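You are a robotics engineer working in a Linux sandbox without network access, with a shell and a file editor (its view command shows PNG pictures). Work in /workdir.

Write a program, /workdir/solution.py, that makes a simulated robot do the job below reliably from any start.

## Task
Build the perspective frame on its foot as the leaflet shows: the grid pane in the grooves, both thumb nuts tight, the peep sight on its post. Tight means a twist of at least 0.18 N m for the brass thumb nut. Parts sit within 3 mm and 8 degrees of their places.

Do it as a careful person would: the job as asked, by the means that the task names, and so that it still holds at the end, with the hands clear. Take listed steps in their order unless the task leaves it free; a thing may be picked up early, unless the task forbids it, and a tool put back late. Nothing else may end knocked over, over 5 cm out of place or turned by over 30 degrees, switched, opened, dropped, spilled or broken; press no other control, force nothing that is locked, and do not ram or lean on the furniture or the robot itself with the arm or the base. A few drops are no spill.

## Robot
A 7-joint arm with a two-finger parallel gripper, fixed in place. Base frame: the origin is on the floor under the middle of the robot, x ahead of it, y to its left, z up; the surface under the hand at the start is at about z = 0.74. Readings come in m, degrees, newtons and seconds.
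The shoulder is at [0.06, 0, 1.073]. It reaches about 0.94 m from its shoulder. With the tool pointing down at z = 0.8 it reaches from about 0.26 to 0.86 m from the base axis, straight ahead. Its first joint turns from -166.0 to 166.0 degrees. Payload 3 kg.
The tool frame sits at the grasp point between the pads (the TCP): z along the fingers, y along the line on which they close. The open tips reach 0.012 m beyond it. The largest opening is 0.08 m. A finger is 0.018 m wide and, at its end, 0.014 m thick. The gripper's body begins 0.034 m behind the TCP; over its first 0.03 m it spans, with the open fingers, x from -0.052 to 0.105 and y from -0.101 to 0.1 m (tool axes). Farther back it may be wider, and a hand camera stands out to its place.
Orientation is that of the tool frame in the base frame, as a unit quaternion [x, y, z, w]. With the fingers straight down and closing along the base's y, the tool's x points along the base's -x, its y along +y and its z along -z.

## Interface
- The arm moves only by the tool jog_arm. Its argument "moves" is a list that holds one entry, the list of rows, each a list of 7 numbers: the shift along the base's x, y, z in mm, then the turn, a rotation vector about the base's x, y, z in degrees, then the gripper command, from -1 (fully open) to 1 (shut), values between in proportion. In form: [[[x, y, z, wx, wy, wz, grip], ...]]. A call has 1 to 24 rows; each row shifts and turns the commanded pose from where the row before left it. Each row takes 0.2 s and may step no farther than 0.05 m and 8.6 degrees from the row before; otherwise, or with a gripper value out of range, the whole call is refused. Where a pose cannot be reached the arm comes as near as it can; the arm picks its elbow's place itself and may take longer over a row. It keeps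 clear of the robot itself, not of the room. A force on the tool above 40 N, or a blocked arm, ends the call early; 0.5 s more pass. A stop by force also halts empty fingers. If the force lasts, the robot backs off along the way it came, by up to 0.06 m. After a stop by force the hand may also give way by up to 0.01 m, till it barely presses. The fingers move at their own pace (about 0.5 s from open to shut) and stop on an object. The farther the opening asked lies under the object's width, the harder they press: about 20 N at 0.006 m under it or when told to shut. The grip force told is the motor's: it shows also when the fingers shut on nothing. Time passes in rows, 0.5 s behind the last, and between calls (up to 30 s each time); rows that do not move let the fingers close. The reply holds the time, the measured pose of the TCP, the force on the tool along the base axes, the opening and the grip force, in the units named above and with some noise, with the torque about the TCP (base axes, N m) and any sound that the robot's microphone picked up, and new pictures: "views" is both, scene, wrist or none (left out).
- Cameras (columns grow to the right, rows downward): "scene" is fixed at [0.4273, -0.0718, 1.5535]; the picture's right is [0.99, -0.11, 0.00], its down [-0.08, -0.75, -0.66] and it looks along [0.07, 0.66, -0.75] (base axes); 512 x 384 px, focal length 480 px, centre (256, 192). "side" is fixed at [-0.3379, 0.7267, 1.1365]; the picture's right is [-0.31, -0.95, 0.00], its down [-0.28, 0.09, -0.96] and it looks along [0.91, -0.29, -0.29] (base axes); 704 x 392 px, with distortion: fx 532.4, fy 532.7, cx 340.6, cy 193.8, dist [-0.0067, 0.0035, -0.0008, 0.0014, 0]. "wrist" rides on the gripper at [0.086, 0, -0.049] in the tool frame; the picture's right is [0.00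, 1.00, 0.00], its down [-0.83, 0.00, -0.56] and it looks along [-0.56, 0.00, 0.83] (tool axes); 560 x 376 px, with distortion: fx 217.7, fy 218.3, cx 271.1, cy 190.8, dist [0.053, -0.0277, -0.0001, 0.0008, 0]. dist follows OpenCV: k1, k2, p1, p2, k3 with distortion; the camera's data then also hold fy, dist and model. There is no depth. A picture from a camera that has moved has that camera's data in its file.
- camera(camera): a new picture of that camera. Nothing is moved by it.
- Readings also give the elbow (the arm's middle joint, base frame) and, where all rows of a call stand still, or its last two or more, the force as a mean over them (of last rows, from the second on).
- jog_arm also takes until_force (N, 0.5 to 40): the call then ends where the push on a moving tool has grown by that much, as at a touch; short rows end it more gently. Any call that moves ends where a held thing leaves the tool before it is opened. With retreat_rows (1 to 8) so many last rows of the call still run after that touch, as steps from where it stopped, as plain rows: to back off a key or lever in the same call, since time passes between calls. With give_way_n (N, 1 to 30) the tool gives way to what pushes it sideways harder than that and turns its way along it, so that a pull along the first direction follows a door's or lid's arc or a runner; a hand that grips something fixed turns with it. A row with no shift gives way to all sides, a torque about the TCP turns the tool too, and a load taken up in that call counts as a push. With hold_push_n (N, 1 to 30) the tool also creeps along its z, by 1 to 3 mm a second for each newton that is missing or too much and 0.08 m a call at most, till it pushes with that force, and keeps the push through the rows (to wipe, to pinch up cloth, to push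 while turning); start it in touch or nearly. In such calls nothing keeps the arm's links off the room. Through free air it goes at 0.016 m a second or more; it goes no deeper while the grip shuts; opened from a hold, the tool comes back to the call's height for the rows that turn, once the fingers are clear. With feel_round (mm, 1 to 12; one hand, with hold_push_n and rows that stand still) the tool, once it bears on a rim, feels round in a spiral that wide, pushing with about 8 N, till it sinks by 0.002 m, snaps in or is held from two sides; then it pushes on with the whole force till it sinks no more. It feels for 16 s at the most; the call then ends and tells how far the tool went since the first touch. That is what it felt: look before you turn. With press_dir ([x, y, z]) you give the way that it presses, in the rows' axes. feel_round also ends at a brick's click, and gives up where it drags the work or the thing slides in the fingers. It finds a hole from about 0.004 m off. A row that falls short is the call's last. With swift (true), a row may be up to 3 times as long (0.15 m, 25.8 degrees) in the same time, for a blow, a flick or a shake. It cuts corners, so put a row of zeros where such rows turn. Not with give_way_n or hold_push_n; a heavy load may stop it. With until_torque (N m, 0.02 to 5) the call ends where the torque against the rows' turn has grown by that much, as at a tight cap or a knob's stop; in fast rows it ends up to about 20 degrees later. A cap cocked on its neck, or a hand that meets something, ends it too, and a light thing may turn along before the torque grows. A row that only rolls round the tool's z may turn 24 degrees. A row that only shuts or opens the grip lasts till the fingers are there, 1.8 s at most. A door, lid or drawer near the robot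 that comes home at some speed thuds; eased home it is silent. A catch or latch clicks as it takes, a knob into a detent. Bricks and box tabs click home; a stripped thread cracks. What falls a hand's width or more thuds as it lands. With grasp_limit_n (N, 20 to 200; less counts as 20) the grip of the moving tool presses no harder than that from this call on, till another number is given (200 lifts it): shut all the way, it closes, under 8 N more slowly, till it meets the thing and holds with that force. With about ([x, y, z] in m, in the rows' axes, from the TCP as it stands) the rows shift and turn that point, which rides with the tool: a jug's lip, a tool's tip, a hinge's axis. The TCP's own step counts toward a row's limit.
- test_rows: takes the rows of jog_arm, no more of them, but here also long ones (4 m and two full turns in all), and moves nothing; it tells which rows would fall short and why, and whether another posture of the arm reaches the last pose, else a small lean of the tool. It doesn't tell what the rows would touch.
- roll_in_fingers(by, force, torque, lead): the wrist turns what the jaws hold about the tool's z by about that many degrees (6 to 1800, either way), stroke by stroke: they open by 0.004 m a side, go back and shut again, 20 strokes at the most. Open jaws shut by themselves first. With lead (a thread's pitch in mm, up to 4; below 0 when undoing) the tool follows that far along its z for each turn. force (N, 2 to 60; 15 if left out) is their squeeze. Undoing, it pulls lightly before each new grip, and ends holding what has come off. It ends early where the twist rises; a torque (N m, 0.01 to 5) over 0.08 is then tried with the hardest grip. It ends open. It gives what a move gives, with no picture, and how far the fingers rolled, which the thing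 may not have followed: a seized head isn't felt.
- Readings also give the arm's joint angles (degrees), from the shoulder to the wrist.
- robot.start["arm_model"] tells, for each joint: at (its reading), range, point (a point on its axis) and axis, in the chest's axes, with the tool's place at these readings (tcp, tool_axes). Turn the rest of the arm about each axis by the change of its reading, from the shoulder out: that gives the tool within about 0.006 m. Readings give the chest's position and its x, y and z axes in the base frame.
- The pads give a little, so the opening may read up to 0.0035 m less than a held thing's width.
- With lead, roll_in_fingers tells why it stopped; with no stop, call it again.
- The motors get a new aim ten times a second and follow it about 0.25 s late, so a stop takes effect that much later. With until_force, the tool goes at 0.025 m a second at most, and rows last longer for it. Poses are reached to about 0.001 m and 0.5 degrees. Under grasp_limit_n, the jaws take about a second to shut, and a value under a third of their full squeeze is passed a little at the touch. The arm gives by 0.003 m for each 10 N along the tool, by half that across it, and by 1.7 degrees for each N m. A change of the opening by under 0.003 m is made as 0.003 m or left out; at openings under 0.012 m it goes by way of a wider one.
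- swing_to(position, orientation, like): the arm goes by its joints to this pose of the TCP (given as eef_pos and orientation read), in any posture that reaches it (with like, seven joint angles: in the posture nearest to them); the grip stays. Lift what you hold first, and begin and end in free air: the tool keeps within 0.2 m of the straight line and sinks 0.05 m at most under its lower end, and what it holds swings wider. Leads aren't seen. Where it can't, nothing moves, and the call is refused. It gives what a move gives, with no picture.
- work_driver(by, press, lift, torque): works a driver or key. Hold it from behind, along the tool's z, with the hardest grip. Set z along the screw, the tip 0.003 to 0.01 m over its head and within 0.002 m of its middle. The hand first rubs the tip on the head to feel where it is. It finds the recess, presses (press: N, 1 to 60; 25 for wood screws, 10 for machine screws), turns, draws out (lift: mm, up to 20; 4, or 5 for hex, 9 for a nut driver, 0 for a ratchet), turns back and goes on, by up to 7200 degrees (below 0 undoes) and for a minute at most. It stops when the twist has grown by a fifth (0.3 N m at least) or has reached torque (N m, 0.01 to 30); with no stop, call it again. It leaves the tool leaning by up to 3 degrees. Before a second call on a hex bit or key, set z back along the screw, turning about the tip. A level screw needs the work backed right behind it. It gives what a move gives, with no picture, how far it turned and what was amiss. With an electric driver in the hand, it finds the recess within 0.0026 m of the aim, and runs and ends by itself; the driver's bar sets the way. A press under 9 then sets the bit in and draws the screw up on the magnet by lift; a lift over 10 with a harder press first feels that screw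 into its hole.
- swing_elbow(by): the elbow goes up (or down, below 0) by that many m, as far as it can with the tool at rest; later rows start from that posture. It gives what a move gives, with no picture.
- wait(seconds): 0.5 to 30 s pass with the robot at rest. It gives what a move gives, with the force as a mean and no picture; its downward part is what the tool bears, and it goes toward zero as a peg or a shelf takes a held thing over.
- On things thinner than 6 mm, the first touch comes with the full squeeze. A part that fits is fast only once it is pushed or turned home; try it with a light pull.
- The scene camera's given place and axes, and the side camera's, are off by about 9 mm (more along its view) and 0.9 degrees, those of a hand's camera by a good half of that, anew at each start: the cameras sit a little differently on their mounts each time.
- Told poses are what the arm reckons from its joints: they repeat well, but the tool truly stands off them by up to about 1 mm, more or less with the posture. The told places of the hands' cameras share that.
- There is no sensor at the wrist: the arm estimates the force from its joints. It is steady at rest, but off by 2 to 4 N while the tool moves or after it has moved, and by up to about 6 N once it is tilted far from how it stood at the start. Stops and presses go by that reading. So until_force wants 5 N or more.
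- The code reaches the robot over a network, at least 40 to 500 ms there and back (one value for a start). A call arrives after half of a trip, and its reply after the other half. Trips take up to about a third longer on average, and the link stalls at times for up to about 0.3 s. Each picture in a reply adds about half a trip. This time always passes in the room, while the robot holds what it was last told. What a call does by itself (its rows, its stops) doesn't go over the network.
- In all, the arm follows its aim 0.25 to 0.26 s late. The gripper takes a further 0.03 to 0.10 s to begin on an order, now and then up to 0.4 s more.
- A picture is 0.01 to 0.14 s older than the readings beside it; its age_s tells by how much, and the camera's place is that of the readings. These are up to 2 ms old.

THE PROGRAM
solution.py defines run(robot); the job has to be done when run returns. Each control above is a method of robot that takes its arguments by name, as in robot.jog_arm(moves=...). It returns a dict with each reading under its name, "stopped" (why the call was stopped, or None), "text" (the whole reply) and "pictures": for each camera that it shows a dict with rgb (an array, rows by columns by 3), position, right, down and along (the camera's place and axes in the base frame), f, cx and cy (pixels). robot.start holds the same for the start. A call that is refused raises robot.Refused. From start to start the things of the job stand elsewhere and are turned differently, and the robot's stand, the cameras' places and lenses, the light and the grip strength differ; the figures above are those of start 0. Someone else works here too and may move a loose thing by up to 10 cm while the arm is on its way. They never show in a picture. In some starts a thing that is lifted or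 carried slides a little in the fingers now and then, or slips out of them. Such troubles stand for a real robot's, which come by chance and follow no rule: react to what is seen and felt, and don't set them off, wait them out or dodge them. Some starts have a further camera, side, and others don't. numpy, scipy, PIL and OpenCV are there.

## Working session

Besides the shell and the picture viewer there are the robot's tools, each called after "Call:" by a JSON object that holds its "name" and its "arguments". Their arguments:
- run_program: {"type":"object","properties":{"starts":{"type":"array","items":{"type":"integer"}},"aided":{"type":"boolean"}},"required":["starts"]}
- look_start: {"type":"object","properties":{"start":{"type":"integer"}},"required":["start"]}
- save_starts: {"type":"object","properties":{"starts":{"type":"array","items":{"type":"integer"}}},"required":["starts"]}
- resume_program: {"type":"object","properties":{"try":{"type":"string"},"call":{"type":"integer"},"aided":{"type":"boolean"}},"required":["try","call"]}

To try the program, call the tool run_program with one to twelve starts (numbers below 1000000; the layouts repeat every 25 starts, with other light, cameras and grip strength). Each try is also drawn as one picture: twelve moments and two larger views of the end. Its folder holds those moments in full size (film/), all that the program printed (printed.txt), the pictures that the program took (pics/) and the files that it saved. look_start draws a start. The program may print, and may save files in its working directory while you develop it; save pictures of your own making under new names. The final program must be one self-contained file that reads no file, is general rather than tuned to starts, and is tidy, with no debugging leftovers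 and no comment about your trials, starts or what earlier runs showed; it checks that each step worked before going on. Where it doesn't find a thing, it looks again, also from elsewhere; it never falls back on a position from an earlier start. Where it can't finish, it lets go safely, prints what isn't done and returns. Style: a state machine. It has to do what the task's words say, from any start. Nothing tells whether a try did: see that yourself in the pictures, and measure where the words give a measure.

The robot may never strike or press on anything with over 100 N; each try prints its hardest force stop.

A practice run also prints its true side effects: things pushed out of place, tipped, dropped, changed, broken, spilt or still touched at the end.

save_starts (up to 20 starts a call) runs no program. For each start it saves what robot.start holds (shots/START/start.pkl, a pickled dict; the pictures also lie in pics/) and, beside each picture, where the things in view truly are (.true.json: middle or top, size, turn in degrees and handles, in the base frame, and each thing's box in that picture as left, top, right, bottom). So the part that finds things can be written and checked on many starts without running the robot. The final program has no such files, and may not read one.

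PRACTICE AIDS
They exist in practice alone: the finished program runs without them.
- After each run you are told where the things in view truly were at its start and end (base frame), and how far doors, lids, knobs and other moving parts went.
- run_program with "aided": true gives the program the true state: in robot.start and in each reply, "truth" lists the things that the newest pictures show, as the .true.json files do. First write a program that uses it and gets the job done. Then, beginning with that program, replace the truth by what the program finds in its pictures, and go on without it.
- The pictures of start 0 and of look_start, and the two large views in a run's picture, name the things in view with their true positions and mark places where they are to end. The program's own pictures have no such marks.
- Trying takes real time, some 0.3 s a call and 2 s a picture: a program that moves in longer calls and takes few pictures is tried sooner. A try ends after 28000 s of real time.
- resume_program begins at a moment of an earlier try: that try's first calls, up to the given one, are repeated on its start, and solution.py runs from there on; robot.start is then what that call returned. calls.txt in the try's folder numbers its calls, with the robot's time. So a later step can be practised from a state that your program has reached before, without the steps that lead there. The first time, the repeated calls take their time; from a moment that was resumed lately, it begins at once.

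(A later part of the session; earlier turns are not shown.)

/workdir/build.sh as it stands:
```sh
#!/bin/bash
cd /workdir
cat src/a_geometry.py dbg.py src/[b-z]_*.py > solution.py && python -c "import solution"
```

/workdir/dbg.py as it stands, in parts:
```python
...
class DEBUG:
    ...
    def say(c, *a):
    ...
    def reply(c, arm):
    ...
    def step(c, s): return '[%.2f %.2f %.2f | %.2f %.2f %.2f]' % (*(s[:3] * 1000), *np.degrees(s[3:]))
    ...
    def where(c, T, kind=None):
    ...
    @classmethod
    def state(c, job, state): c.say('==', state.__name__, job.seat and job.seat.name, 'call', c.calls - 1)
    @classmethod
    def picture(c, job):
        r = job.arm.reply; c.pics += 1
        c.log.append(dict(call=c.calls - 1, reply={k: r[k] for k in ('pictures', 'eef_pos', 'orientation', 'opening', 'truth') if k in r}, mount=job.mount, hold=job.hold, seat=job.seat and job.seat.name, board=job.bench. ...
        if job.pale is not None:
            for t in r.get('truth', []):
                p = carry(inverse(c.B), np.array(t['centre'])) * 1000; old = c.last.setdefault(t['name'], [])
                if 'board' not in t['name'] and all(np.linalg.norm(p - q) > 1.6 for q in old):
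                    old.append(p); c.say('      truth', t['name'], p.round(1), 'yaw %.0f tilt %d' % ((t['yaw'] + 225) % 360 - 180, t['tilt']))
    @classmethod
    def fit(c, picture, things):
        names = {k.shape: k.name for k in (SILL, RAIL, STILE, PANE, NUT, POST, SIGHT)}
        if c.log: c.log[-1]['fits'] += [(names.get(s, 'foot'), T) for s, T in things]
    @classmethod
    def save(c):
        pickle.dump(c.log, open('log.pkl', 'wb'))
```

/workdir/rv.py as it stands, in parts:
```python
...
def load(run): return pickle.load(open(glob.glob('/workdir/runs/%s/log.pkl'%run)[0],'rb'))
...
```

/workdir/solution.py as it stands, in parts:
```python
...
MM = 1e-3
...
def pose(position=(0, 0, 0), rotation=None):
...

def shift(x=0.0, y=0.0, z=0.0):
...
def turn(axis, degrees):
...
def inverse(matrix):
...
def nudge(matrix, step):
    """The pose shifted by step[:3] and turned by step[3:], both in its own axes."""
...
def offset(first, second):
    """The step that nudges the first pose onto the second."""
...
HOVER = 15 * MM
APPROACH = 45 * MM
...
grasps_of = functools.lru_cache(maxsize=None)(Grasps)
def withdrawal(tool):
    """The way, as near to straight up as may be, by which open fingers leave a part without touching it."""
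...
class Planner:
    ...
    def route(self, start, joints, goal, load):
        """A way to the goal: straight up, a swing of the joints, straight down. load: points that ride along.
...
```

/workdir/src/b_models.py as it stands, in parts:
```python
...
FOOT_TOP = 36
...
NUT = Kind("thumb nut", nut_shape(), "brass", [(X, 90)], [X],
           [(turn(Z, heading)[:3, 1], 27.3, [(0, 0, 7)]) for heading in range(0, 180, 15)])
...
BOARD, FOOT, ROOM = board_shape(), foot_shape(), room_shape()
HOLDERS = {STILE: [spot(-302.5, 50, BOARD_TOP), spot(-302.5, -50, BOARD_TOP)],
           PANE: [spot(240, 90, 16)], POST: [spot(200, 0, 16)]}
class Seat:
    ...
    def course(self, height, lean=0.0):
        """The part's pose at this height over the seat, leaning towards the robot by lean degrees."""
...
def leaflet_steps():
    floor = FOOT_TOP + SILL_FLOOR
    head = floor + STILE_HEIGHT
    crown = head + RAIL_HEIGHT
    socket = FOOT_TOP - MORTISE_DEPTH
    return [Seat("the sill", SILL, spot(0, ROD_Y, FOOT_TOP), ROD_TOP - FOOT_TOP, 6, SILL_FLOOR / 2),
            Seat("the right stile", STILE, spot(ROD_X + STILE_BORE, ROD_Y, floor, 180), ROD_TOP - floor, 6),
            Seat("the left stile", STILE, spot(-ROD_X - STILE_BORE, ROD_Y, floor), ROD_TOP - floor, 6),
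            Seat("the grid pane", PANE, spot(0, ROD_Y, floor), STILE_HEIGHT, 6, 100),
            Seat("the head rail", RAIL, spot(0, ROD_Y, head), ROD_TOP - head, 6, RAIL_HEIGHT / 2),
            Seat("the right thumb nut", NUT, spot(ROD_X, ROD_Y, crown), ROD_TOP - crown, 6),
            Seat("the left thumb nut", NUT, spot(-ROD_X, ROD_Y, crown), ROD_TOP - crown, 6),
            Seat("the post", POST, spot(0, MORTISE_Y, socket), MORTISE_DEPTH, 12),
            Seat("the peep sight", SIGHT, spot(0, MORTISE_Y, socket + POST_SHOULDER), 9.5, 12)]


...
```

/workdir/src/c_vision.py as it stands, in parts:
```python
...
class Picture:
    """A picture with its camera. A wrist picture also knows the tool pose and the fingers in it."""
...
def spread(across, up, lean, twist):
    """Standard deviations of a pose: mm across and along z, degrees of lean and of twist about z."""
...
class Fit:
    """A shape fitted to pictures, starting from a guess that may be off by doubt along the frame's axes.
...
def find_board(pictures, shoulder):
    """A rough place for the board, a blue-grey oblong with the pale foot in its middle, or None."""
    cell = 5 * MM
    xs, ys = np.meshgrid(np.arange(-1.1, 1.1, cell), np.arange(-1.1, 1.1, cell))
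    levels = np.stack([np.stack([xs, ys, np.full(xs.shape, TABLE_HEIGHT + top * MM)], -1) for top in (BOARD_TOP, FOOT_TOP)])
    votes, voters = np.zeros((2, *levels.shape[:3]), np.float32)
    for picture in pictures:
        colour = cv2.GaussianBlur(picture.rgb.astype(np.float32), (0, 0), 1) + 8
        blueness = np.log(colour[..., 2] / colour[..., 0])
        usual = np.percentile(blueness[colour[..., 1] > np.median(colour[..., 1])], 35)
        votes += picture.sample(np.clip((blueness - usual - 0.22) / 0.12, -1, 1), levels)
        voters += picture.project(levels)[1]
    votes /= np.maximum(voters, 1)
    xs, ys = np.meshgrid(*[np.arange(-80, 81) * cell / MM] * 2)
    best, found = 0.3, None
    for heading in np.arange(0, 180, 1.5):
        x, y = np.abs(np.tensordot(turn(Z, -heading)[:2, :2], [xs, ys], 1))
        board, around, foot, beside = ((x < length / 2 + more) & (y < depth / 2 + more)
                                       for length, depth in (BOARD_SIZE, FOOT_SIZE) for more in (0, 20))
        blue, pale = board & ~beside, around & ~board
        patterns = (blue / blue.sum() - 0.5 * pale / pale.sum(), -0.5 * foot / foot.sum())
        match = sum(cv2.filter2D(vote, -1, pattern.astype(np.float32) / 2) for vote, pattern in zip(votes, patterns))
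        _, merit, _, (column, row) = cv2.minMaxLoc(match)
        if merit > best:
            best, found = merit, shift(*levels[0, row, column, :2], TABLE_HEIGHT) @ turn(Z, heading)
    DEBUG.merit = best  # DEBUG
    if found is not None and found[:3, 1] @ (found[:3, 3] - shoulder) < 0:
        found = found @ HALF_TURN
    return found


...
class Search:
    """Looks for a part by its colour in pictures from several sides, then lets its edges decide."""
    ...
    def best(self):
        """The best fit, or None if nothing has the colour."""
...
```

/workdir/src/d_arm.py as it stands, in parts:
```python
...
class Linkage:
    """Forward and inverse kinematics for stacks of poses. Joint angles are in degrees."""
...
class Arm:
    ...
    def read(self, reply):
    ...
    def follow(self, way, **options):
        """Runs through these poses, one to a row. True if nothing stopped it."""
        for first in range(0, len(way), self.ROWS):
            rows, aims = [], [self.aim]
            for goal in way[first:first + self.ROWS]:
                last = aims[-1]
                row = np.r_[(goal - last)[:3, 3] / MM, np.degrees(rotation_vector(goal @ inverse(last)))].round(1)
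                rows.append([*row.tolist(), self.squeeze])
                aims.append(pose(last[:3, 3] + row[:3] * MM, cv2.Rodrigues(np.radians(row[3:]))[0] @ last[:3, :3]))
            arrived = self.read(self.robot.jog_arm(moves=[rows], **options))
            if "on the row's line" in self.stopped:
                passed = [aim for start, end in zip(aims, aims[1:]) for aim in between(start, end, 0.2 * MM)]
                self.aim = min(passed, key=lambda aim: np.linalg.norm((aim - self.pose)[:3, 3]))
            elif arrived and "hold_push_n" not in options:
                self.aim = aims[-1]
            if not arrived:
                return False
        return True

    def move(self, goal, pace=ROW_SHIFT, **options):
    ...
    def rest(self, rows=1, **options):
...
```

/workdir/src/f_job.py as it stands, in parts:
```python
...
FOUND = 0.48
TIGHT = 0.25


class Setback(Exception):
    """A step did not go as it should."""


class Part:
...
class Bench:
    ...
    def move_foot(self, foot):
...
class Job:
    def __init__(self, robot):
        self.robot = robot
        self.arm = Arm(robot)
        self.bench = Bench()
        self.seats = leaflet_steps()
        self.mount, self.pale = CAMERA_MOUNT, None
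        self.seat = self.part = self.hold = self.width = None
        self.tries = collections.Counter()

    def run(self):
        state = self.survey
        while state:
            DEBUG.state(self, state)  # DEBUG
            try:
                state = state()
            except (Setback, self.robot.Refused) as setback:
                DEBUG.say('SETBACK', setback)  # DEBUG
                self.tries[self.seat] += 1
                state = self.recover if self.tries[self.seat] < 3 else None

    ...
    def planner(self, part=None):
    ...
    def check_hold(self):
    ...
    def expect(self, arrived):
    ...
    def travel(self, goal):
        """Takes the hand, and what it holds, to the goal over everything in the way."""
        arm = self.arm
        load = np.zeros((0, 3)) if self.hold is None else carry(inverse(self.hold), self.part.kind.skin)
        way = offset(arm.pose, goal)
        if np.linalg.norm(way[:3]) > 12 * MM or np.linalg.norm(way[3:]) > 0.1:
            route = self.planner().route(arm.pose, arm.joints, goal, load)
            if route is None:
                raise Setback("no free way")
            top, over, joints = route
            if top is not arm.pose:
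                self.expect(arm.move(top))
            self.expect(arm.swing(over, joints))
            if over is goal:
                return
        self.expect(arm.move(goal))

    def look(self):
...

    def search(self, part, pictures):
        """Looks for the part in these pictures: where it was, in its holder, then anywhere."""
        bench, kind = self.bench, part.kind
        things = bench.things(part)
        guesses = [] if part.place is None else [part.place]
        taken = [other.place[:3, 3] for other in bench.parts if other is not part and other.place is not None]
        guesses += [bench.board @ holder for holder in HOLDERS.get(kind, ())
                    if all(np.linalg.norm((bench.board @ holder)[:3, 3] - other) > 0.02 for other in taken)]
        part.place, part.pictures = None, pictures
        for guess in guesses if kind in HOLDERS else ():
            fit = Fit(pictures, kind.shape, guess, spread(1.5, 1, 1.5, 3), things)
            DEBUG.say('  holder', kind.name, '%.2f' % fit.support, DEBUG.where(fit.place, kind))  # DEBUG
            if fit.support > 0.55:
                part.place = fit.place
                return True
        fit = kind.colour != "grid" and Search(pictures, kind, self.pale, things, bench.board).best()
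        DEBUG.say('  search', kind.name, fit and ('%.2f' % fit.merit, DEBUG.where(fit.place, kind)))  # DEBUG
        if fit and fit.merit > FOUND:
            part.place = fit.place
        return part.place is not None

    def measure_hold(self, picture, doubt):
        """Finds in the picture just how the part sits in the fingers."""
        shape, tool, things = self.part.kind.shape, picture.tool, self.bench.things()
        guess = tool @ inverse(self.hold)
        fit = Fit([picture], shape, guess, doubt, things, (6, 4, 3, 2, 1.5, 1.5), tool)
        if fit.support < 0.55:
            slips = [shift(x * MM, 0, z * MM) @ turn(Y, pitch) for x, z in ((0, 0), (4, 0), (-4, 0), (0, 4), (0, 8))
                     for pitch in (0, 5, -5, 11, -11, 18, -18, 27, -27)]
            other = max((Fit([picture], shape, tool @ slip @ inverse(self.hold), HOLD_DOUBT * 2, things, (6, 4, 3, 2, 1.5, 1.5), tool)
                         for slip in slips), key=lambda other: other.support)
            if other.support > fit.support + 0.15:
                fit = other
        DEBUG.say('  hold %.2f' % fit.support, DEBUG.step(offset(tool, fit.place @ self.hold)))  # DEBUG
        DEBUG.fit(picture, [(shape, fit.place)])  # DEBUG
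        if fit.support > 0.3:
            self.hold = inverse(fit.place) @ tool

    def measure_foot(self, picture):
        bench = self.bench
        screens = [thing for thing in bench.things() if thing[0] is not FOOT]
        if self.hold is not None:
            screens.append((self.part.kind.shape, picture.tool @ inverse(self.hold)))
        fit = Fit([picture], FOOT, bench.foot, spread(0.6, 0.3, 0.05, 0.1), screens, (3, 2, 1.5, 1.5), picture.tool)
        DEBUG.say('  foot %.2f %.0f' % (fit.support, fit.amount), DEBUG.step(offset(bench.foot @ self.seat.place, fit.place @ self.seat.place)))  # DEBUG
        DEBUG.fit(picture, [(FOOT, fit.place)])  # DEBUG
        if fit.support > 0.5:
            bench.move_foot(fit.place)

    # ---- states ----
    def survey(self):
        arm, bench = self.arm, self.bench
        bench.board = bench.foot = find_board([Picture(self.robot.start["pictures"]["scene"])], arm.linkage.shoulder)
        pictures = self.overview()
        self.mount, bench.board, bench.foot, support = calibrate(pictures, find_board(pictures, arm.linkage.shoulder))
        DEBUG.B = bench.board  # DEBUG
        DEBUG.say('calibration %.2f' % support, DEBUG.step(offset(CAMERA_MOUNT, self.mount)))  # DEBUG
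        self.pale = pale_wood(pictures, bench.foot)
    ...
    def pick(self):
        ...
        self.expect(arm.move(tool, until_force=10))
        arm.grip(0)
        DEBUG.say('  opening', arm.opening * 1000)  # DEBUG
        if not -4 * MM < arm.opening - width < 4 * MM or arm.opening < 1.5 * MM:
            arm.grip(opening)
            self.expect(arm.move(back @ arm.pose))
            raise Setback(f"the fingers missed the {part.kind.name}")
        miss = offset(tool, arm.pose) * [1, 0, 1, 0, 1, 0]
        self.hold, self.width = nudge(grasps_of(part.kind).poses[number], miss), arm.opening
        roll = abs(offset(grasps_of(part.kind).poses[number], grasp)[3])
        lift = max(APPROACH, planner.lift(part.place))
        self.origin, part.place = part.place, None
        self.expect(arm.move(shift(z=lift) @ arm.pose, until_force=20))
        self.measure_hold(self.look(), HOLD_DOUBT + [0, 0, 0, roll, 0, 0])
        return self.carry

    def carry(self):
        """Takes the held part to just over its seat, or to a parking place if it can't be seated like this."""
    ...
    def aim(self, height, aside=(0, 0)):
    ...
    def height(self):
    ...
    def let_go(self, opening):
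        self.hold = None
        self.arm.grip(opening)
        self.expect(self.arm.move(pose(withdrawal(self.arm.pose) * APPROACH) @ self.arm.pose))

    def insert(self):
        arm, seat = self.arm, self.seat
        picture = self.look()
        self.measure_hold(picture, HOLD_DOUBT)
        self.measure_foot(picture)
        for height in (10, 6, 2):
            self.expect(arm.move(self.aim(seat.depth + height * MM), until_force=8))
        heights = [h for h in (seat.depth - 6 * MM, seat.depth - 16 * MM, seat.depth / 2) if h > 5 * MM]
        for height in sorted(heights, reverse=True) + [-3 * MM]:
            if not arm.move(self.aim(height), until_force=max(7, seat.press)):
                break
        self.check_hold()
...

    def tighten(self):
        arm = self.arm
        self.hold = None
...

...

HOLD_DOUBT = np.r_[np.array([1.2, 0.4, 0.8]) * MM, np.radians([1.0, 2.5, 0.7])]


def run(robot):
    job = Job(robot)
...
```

View /workdir/v/a.png

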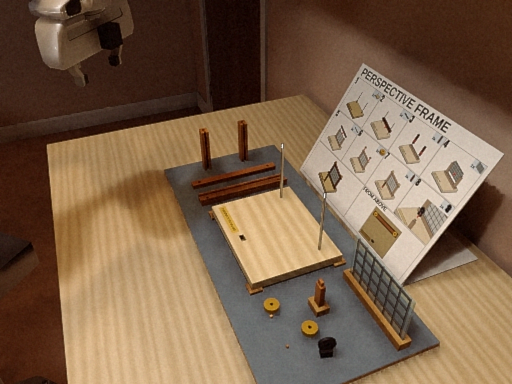

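```bash
cd /workdir && python - <<'E'
p='src/c_vision.py'; s=open(p).read()
s=s.replace("""        match = sum(cv2.filter2D(vote, -1, pattern.astype(np.float32) / 2) for vote, pattern in zip(votes, patterns))
        _, merit, _, (column, row) = cv2.minMaxLoc(match)
""","""        match = sum(cv2.filter2D(vote, -1, pattern.astype(np.float32) / 2) for vote, pattern in zip(votes, patterns))
        _, merit, _, (column, row) = cv2.minMaxLoc(match, in_reach.astype(np.uint8))
""")
s=s.replace("""    votes /= np.maximum(voters, 1)
""","""    votes /= np.maximum(voters, 1)
    in_reach = np.hypot(xs - shoulder[0], ys - shoulder[1]) < 0.9
""")
s=s.replace("np.arange(-1.1, 1.1, cell), np.arange(-1.1, 1.1, cell)","np.arange(-1.3, 1.3, cell), np.arange(-1.3, 1.3, cell)")
open(p,'w').write(s)

p='src/d_arm.py'; s=open(p).read()
s=s.replace("""            elif arrived and "hold_push_n" not in options:
                self.aim = aims[-1]
""","""            elif arrived:
                self.aim = pose((self.pose if "hold_push_n" in options else aims[-1])[:3, 3], aims[-1][:3, :3])
""")
open(p,'w').write(s)

p='src/f_job.py'; s=open(p).read()
a=s.index("    def search(self, part, pictures):"); b=s.index("    # ---- states ----")
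s=s[:a]+'''    def search(self, part, pictures):
        """Looks for the part in these pictures: where it was, in its holder, then anywhere."""
        bench, kind = self.bench, part.kind
        things = bench.things(part)
        guesses = [] if part.place is None else [part.place]
        taken = [other.place[:3, 3] for other in bench.parts if other is not part and other.place is not None]
        guesses += [bench.board @ holder for holder in HOLDERS.get(kind, ())
                    if all(np.linalg.norm((bench.board @ holder)[:3, 3] - other) > 0.02 for other in taken)]
        part.place, part.pictures = None, pictures
        for guess in guesses:
            fit = Fit(pictures, kind.shape, guess, spread(1.5, 1, 1.5, 3), things)
            DEBUG.say('  guess', kind.name, '%.2f' % fit.support, DEBUG.where(fit.place, kind))  # DEBUG
            if fit.support > 0.58:
                part.place = fit.place
                return True
        fit = kind.colour != "grid" and Search(pictures, kind, self.pale, things, bench.board).best()
        DEBUG.say('  search', kind.name, fit and ('%.2f' % fit.merit, DEBUG.where(fit.place, kind)))  # DEBUG
        if fit and fit.merit > FOUND:
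            part.place = fit.place
        return part.place is not None

    def measure_hold(self, picture):
        """Finds in the picture just how the part sits in the fingers: as it did, or slid to somewhere else."""
        shape, tool, things = self.part.kind.shape, picture.tool, self.bench.things()
        guess = tool @ inverse(self.grasp)
        steady = Fit([picture], shape, guess, self.doubt, things, (3, 2, 1.5, 1.5), tool)
        slid = Fit([picture], shape, guess, self.doubt + SLIDE, things, (6, 4, 3, 2, 1.5, 1.5), tool)
        if slid.support < 0.55:
            slips = [shift(x * MM, 0, z * MM) @ turn(Y, pitch) for x, z in ((0, 0), (4, 0), (-4, 0), (0, 4), (0, 8))
                     for pitch in (0, 5, -5, 11, -11, 18, -18, 27, -27)]
            other = max((Fit([picture], shape, tool @ slip @ inverse(self.grasp), self.doubt + SLIDE, things,
                             (6, 4, 3, 2, 1.5, 1.5), tool) for slip in slips), key=SUPPORT)
            if other.support > slid.support + 0.15:
                slid = other
        apart = np.linalg.norm(carry(slid.place, shape.hull) - carry(steady.place, shape.hull), axis=1).max()
        DEBUG.say('  hold %.2f' % steady.support, DEBUG.step(offset(tool, steady.place @ self.grasp)), 'slid %.2f' % slid.support, DEBUG.step(offset(tool, slid.place @ self.grasp)), 'apart %.1f' % (apart * 1000))  # DEBUG
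        if apart > 1.2 * MM and slid.support > max(0.35, steady.support + 0.03):
            self.hold = self.grasp = inverse(slid.place) @ tool
            DEBUG.say('  SLID')  # DEBUG
        else:
            self.hold = inverse(steady.place) @ tool
        DEBUG.fit(picture, [(shape, tool @ inverse(self.hold))])  # DEBUG

    def measure_foot(self, picture):
        bench = self.bench
        screens = [thing for thing in bench.things() if thing[0] is not FOOT]
        if self.hold is not None:
            screens.append((self.part.kind.shape, picture.tool @ inverse(self.hold)))
        fit = Fit([picture], FOOT, bench.foot, spread(0.6, 0.3, 0.05, 0.1), screens, (3, 2, 1.5, 1.5), picture.tool)
        DEBUG.say('  foot %.2f %.0f' % (fit.support, fit.amount), DEBUG.step(offset(bench.foot @ self.seat.place, fit.place @ self.seat.place)))  # DEBUG
        DEBUG.fit(picture, [(FOOT, fit.place)])  # DEBUG
        if fit.support > 0.5:
            bench.move_foot(fit.place)

'''+s[b:]
s=s.replace("""        self.hold, self.width = nudge(grasps_of(part.kind).poses[number], miss), arm.opening
        roll = abs(offset(grasps_of(part.kind).poses[number], grasp)[3])
""","""        self.hold = self.grasp = nudge(grasps_of(part.kind).poses[number], miss)
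        self.width = arm.opening
        self.doubt = HOLD_DOUBT + [0, 0, 0, abs(offset(grasps_of(part.kind).poses[number], grasp)[3]), 0, 0]
""")
s=s.replace("self.measure_hold(self.look(), HOLD_DOUBT + [0, 0, 0, roll, 0, 0])","self.measure_hold(self.look())")
s=s.replace("self.expect(arm.move(shift(z=lift) @ arm.pose, until_force=20))","self.expect(arm.move(shift(z=lift) @ arm.aim, until_force=20))")
s=s.replace("self.seat = self.part = self.hold = self.width = None","self.seat = self.part = self.hold = self.grasp = self.width = self.doubt = None")
a=s.index("    def insert(self):"); b=s.index("    def tighten(self):")
s=s[:a]+'''    def line_up(self):
        picture = self.look()
        self.measure_hold(picture)
        self.measure_foot(picture)

    def lower(self):
        """Lowers the part along its course until it meets something, slowly where it may."""
        seat, top = self.seat, self.height()
        slow = seat.depth - ENTRY
        heights = np.r_[np.arange(top, slow, -2 * MM), np.arange(min(top, slow), 6 * MM, -5 * MM),
                        np.arange(min(top, slow, 6 * MM), -4 * MM, -2 * MM)][1:]
        for stretch, force in ((heights[heights >= slow], 5), (heights[heights < slow], 8)):
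            if not self.arm.follow([self.aim(height) for height in stretch], until_force=force):
                break
        self.check_hold()
        DEBUG.err(self, 'lowered')  # DEBUG

    def wiggle(self):
        """Works the part to and fro over the spot that it is aimed at, bearing on it lightly."""
        top = self.height()
        way = [self.aim(top - (0.8 + 0.1 * row) * MM, 1.7 * MM * math.sin(row * np.pi / 2) * turn(Z, 23 * row)[:2, 0])
               for row in range(23)]
        self.expect(self.arm.follow(way))
        DEBUG.err(self, 'wiggled')  # DEBUG

    def feel(self):
        self.arm.rest(3, hold_push_n=self.seat.press, feel_round=2, press_dir=[0, 0, -1])
        DEBUG.err(self, 'felt')  # DEBUG

    def insert(self):
        arm, seat = self.arm, self.seat
        self.line_up()
        self.expect(arm.move(self.aim(seat.depth + 5 * MM)))
        DEBUG.err(self, 'over')  # DEBUG
        self.lower()
        if seat.kind is NUT:
            return self.tighten
        fruitless = 0
        while self.height() > SEATED:
            before = self.height()
            if fruitless == 2:
                self.expect(arm.move(shift(z=seat.depth + HOVER - before) @ arm.aim, until_force=15))
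                self.tries[seat] += 1
                if self.tries[seat] < 3:
                    return self.insert
                raise Setback(f"{seat.name} does not go in")
            (self.wiggle, self.feel)[fruitless]()
            self.lower()
            fruitless = fruitless + 1 if self.height() > before - 4 * MM else 0
        self.line_up()
        DEBUG.err(self, 'seated')  # DEBUG
        self.let_go(self.release)
        return self.inspect

'''+s[b:]
s=s.replace("HOLD_DOUBT = np.r_[np.array([1.2, 0.4, 0.8]) * MM, np.radians([1.0, 2.5, 0.7])]\n\n\n","")
s=s.replace("TIGHT = 0.25\n","""TIGHT = 0.25
ENTRY = 14 * MM
SEATED = 2 * MM
HOLD_DOUBT = np.r_[np.array([0.12, 0.3, 0.2]) * MM, np.radians([0.15, 0.4, 0.1])]
SLIDE = np.r_[np.array([2, 0, 2]) * MM, np.radians([0.5, 4, 0.2])]
SUPPORT = operator.attrgetter("support")
""")
s=s.replace("        state = self.survey\n","        state = self.survey\n        state = DEBUG.resume(self) or state  # DEBUG\n")
s=s.replace("self.expect(self.arm.move(pose(withdrawal(self.arm.pose) * APPROACH) @ self.arm.pose))","self.expect(self.arm.move(pose(withdrawal(self.arm.pose) * APPROACH) @ self.arm.aim))")
s=s.replace("route = self.planner().route(arm.pose, arm.joints, goal, load)","start = arm.aim\n            route = self.planner().route(start, arm.joints, goal, load)").replace("if top is not arm.pose:","if top is not start:")
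open(p,'w').write(s)
p='src/b_models.py'; s=open(p).read()
s=s.replace("ROD_TOP - FOOT_TOP, 6,","ROD_TOP - FOOT_TOP, 8,").replace("ROD_TOP - floor, 6)","ROD_TOP - floor, 8)").replace("STILE_HEIGHT, 6, 100","STILE_HEIGHT, 8, 100").replace("ROD_TOP - head, 6,","ROD_TOP - head, 8,").replace("ROD_TOP - crown, 6)","ROD_TOP - crown, 8)")
open(p,'w').write(s)

s=open('dbg.py').read()
s=s.replace("""    def state(c, job, state): c.say('==', state.__name__, job.seat and job.seat.name, 'call', c.calls - 1)
""","""    def state(c, job, state):
        c.say('==', state.__name__, job.seat and job.seat.name, 'call', c.calls - 1)
        ix = lambda l, v: l.index(v) if v in l else None
        d = {k: v for k, v in vars(job).items() if isinstance(v, (np.ndarray, float, int, type(None), str))}
        c.snaps[c.calls - 1, state.__name__] = dict(fields=d, seat=ix(job.seats, job.seat), part=ix(job.bench.parts, job.part), board=job.bench.board, foot=job.bench.foot, parts=[(p.place, ix(job.seats, p.seat)) for p in job.bench.parts], aim=job.arm.aim, squeeze=job.arm.squeeze, state=state.__name__, call=c.calls - 1)
        pickle.dump(c.snaps, open('snaps.pkl', 'wb'))
        if c.stop and c.stop(job, state): c.save(); raise SystemExit
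    snaps = {}; snap = None; stop = None
    @classmethod
    def resume(c, job):
        if c.snap is None: return None
        import base64
        s = pickle.loads(base64.b64decode(c.snap)); vars(job).update(s['fields']); b = job.bench
        b.board, b.foot = s['board'], s['foot']; c.B = b.board; c.calls = s['call'] + 1
        for p, (T, k) in zip(b.parts, s['parts']): p.place, p.seat = T, None if k is None else job.seats[k]
        job.seat = None if s['seat'] is None else job.seats[s['seat']]; job.part = None if s['part'] is None else b.parts[s['part']]
        job.arm.aim, job.arm.squeeze = s['aim'], s['squeeze']
        return getattr(job, s['state'])
    @classmethod
    def err(c, job, tag):
        h = job.height(); e = offset(job.bench.foot @ job.seat.course(h, job.lean), job.arm.pose @ inverse(job.hold) @ inverse(job.twin))
        c.say('  %-8s' % tag, c.step(e), 'h %.1f (%.1f) t %.0f F' % (h * 1000, (h - job.seat.depth) * 1000, job.arm.reply['time_s']), (c.B[:3, :3].T @ job.arm.force).round(1), job.arm.stopped[17:50])
""")
open('dbg.py','w').write(s)
E
cat > mkresume.py <<'E'
import pickle,sys,base64,glob,os
S=pickle.load(open(glob.glob('/workdir/runs/%s/snaps.pkl'%sys.argv[1])[0],'rb'))
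if len(sys.argv)==2: print(list(S)); sys.exit()
k=[k for k in S if k[0]==int(sys.argv[2]) and (len(sys.argv)<4 or k[1]==sys.argv[3])][0]; print(k)
os.system('/workdir/build.sh')
open('/workdir/solution.py','a').write('\nDEBUG.snap = %r\n'%base64.b64encode(pickle.dumps(S[k])))
E
cat > sh.sh <<'E'
#!/bin/bash
# sh.sh RUN [from-pattern] : short log
sed -n "/${2:-== choose}/,\$p" /workdir/runs/$1/debug.txt | grep -v "^   \.\|truth" | cut -c1-${W:-170}
E
chmod +x sh.sh; ./build.sh; python - <<'E'
from off import *
for i in range(45):
    try: s=pickle.load(open('shots/%d/start.pkl'%i,'rb'))
    except: continue
    b=find_board([Picture(s['pictures']['scene'])],Linkage(s).shoulder); 
    print(i, None if b is None else ((turn(Z,45)[:2,:2]@(b[:2,3]-[.06,0])*1000).round(), round(np.degrees(np.arctan2(b[1,0],b[0,0])))),'%.2f'%DEBUG.merit,end='; ')
E
```

```text
0 (array([-92., 679.]), -45) 0.63; 1 (array([-78., 707.]), -45) 0.64; 2 (array([-103.,  689.]), -45) 0.60; 3 (array([ 32., 682.]), -45) 0.55; 4 (array([-32., 774.]), -44) 0.60; 5 (array([-71., 728.]), -44) 0.58; 6 (array([ 39., 682.]), -44) 0.59; 7 (array([-120.,  700.]), -45) 0.69; 8 (array([-21., 714.]), -44) 0.52; 9 (array([-127.,  707.]), -45) 0.66; 10 (array([110., 711.]), -45) 0.69; 11 (array([-71., 700.]), -44) 0.64; 12 (array([ 28., 700.]), -45) 0.59; 13 (array([-32., 675.]), -44) 0.55; 14 (array([-78., 771.]), -47) 0.49; 15 (array([ 14., 707.]), -47) 0.58; 16 (array([-92., 679.]), -45) 0.62; 17 (array([124., 704.]), -45) 0.47; 18 (array([-113.,  728.]), -44) 0.50; 19 (array([-21., 679.]), -44) 0.41; 20 (array([-60., 675.]), -45) 0.56; 21 (array([-85., 721.]), -45) 0.55; 22 (array([-81., 697.]), -45) 0.63; 23 (array([ -0., 700.]), -45) 0.52; 24 (array([-49., 700.]), -45) 0.62; 25 (array([-78., 707.]), -45) 0.64;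 26 (array([-95., 704.]), -45) 0.69; 27 (array([-88., 704.]), -45) 0.73; 28 (array([-18., 718.]), -45) 0.53; 29 (array([-35., 757.]), -45) 0.65; 30 (array([-74., 718.]), -45) 0.70; 31 (array([ -0., 700.]), -45) 0.59; 32 (array([-134.,  714.]), -45) 0.58; 33 (array([ 14., 707.]), -45) 0.63; 34 (array([-124.,  704.]), -45) 0.64; 35 (array([120., 693.]), -45) 0.54; 36 (array([-95., 697.]), -47) 0.68; 37 (array([  7., 686.]), -45) 0.61; 38 (array([-46., 704.]), -44) 0.69; 39 (array([-92., 742.]), -45) 0.64; 40 (array([ 21., 700.]), -45) 0.71; 41 (array([-67., 697.]), -45) 0.62; 42 (array([ 78., 714.]), -45) 0.52; 43 (array([-138.,  704.]), -45) 0.65; 44 (array([-28., 693.]), -45) 0.65; 
```

Call:
{"name": "run_program", "arguments": {"starts": [6,19,17,18], "aided": true}}

```text
start 6: the program ran to its end; ended at 364 s after 168 calls; force stops 0; side effects: pf pane is still touched; pf base is still touched; picture: runs/016_start6/film.png
truly, at the start (base frame, m): lipped sill middle [0.449, 0.605, 0.761], turned 45.0 degrees; head rail middle [0.403, 0.651, 0.758], turned 45.0 degrees; grooved stile middle [0.32, 0.663, 0.807], turned -45.0 degrees; grooved stile middle [0.391, 0.734, 0.807], turned -45.0 degrees; grid pane middle [0.803, 0.378, 0.81], turned -45.0 degrees; sight post middle [0.711, 0.343, 0.791], turned -45.0 degrees; peep sight middle [0.738, 0.192, 0.774], turned -85.0 degrees; brass thumb nut middle [0.763, 0.235, 0.759], turned -175.0 degrees; brass thumb nut middle [0.55, 0.318, 0.759], turned -22.0 degrees
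truly, at the end (base frame, m): lipped sill middle [0.612, 0.527, 0.785], turned -45.0 degrees; head rail middle [0.403, 0.651, 0.758], turned 45.0 degrees; grooved stile middle [0.674, 0.464, 0.843], turned 137.0 degrees; grooved stile middle [0.55, 0.589, 0.843], turned -47.0 degrees; grid pane middle [0.616, 0.517, 0.902], turned -48.0 degrees; sight post middle [0.711, 0.343, 0.791], turned -45.0 degrees; peep sight middle [0.738, 0.192, 0.774], turned -85.0 degrees; brass thumb nut middle [0.763, 0.235, 0.759], turned -175.0 degrees; brass thumb nut middle [0.55, 0.318, 0.759], turned -22.0 degrees; frame foot middle [0.57, 0.484, 0.835], turned -45.0 degrees; frame parts board middle [0.569, 0.484, 0.757], turned -45.0 degrees; perspective frame leaflet middle [0.749, 0.684, 0.873], turned -45.0 degrees

start 19: the program ran to its end; ended at 200 s after 108 calls; force stops 0; side effects: pf pane is still touched; picture: runs/016_start19/film.png
truly, at the start (base frame, m): lipped sill middle [0.414, 0.64, 0.761], turned 45.0 degrees; head rail middle [0.368, 0.686, 0.758], turned 45.0 degrees; grooved stile middle [0.285, 0.698, 0.807], turned -45.0 degrees; grooved stile middle [0.355, 0.769, 0.807], turned -45.0 degrees; grid pane middle [0.767, 0.414, 0.81], turned -45.0 degrees; sight post middle [0.675, 0.378, 0.791], turned -45.0 degrees; peep sight middle [0.506, 0.33, 0.774], turned -125.0 degrees; brass thumb nut middle [0.774, 0.349, 0.759], turned 40.0 degrees; brass thumb nut middle [0.721, 0.241, 0.759], turned 138.0 degrees
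truly, at the end (base frame, m): lipped sill middle [0.577, 0.562, 0.785], turned 135.0 degrees; head rail middle [0.368, 0.686, 0.758], turned 45.0 degrees; grooved stile middle [0.638, 0.5, 0.843], turned 135.0 degrees; grooved stile middle [0.515, 0.624, 0.843], turned -45.0 degrees; grid pane middle [0.769, 0.416, 0.855], turned -44.0 degrees; sight post middle [0.675, 0.378, 0.791], turned -45.0 degrees; peep sight middle [0.506, 0.33, 0.774], turned -125.0 degrees; brass thumb nut middle [0.774, 0.349, 0.759], turned 41.0 degrees; brass thumb nut middle [0.721, 0.241, 0.759], turned 138.0 degrees; frame foot middle [0.534, 0.52, 0.835], turned -45.0 degrees; frame parts board middle [0.534, 0.52, 0.757], turned -45.0 degrees; perspective frame leaflet middle [0.721, 0.707, 0.873], turned -45.0 degrees

start 17: the program ran to its end; ended at 949 s after 251 calls; force stops 0; side effects: none; picture: runs/016_start17/film.png
truly, at the start (base frame, m): lipped sill middle [0.52, 0.534, 0.761], turned 45.0 degrees; head rail middle [0.474, 0.58, 0.758], turned 45.0 degrees; grooved stile middle [0.391, 0.592, 0.807], turned -45.0 degrees; grooved stile middle [0.461, 0.663, 0.807], turned -45.0 degrees; grid pane middle [0.873, 0.308, 0.81], turned -45.0 degrees; sight post middle [0.781, 0.272, 0.791], turned -45.0 degrees; peep sight middle [0.819, 0.188, 0.774], turned 30.0 degrees; brass thumb nut middle [0.781, 0.218, 0.759], turned 81.0 degrees; brass thumb nut middle [0.704, 0.239, 0.759], turned -5.0 degrees
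truly, at the end (base frame, m): lipped sill middle [0.681, 0.456, 0.785], turned -45.0 degrees; head rail middle [0.681, 0.456, 0.904], turned 135.0 degrees; grooved stile middle [0.743, 0.394, 0.843], turned 135.0 degrees; grooved stile middle [0.619, 0.518, 0.843], turned -44.0 degrees; grid pane middle [0.681, 0.456, 0.842], turned -45.0 degrees; sight post middle [0.591, 0.366, 0.797], turned 135.0 degrees; peep sight middle [0.591, 0.366, 0.844], turned 135.0 degrees; brass thumb nut middle [0.618, 0.52, 0.917], turned 63.0 degrees; brass thumb nut middle [0.745, 0.393, 0.917], turned 151.0 degrees; frame foot middle [0.639, 0.414, 0.835], turned -45.0 degrees; frame parts board middle [0.64, 0.414, 0.757], turned -45.0 degrees; perspective frame leaflet middle [0.827, 0.601, 0.873], turned -45.0 degrees

start 18: the program ran to its end; ended at 413 s after 160 calls; force stops 0; side effects: pf pane is still touched; picture: runs/016_start18/film.png
truly, at the start (base frame, m): lipped sill middle [0.343, 0.711, 0.761], turned 45.0 degrees; head rail middle [0.297, 0.757, 0.758], turned 45.0 degrees; grooved stile middle [0.214, 0.769, 0.807], turned -45.0 degrees; grooved stile middle [0.285, 0.84, 0.807], turned -45.0 degrees; grid pane middle [0.696, 0.484, 0.81], turned -45.0 degrees; sight post middle [0.605, 0.449, 0.791], turned -45.0 degrees; peep sight middle [0.67, 0.445, 0.774], turned -75.0 degrees; brass thumb nut middle [0.531, 0.305, 0.759], turned 176.0 degrees; brass thumb nut middle [0.682, 0.342, 0.759], turned 176.0 degrees
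truly, at the end (base frame, m): lipped sill middle [0.505, 0.633, 0.785], turned 135.0 degrees; head rail middle [0.297, 0.757, 0.758], turned 45.0 degrees; grooved stile middle [0.567, 0.571, 0.843], turned 137.0 degrees; grooved stile middle [0.443, 0.695, 0.843], turned -44.0 degrees; grid pane middle [0.501, 0.641, 0.925], turned 134.0 degrees; sight post middle [0.604, 0.45, 0.791], turned -45.0 degrees; peep sight middle [0.669, 0.445, 0.774], turned -75.0 degrees; brass thumb nut middle [0.531, 0.305, 0.759], turned 176.0 degrees; brass thumb nut middle [0.681, 0.343, 0.759], turned 176.0 degrees; frame foot middle [0.462, 0.59, 0.835], turned -45.0 degrees; frame parts board middle [0.463, 0.591, 0.757], turned -45.0 degrees; perspective frame leaflet middle [0.65, 0.778, 0.873], turned -45.0 degrees
```

```bash
cd /workdir && ls && wc -l src/* dbg.py && cat sh.sh && cat build.sh
```

```text
build.sh
cal.pkl
cal0.pkl
colours.pkl
dbg.py
dims.pkl
dims_old.pkl
explore_head.py
geo0.py
lay.py
mkresume.py
off.py
oracle.pkl
pics
runs
rv.py
sh.sh
shots
solution.py
src
start0
survey.py
t1.py
t10.py
t11.py
t12.py
t13.py
t14.py
t2.py
t3.py
t4.py
t5.py
t6.py
t7.py
t8.py
t9.py
test_head.py
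truth.py
v
vw.py
x1.py
x2.py
  239 src/a_geometry.py
  212 src/b_models.py
  361 src/c_vision.py
  162 src/d_arm.py
  288 src/e_plan.py
  380 src/f_job.py
   61 dbg.py
 1703 total
#!/bin/bash
# sh.sh RUN [from-pattern] : short log
sed -n "/${2:-== choose}/,\$p" /workdir/runs/$1/debug.txt | grep -v "^   \.\|truth" | cut -c1-${W:-170}
#!/bin/bash
cd /workdir
cat src/a_geometry.py dbg.py src/[b-z]_*.py > solution.py && python -c "import solution"
```

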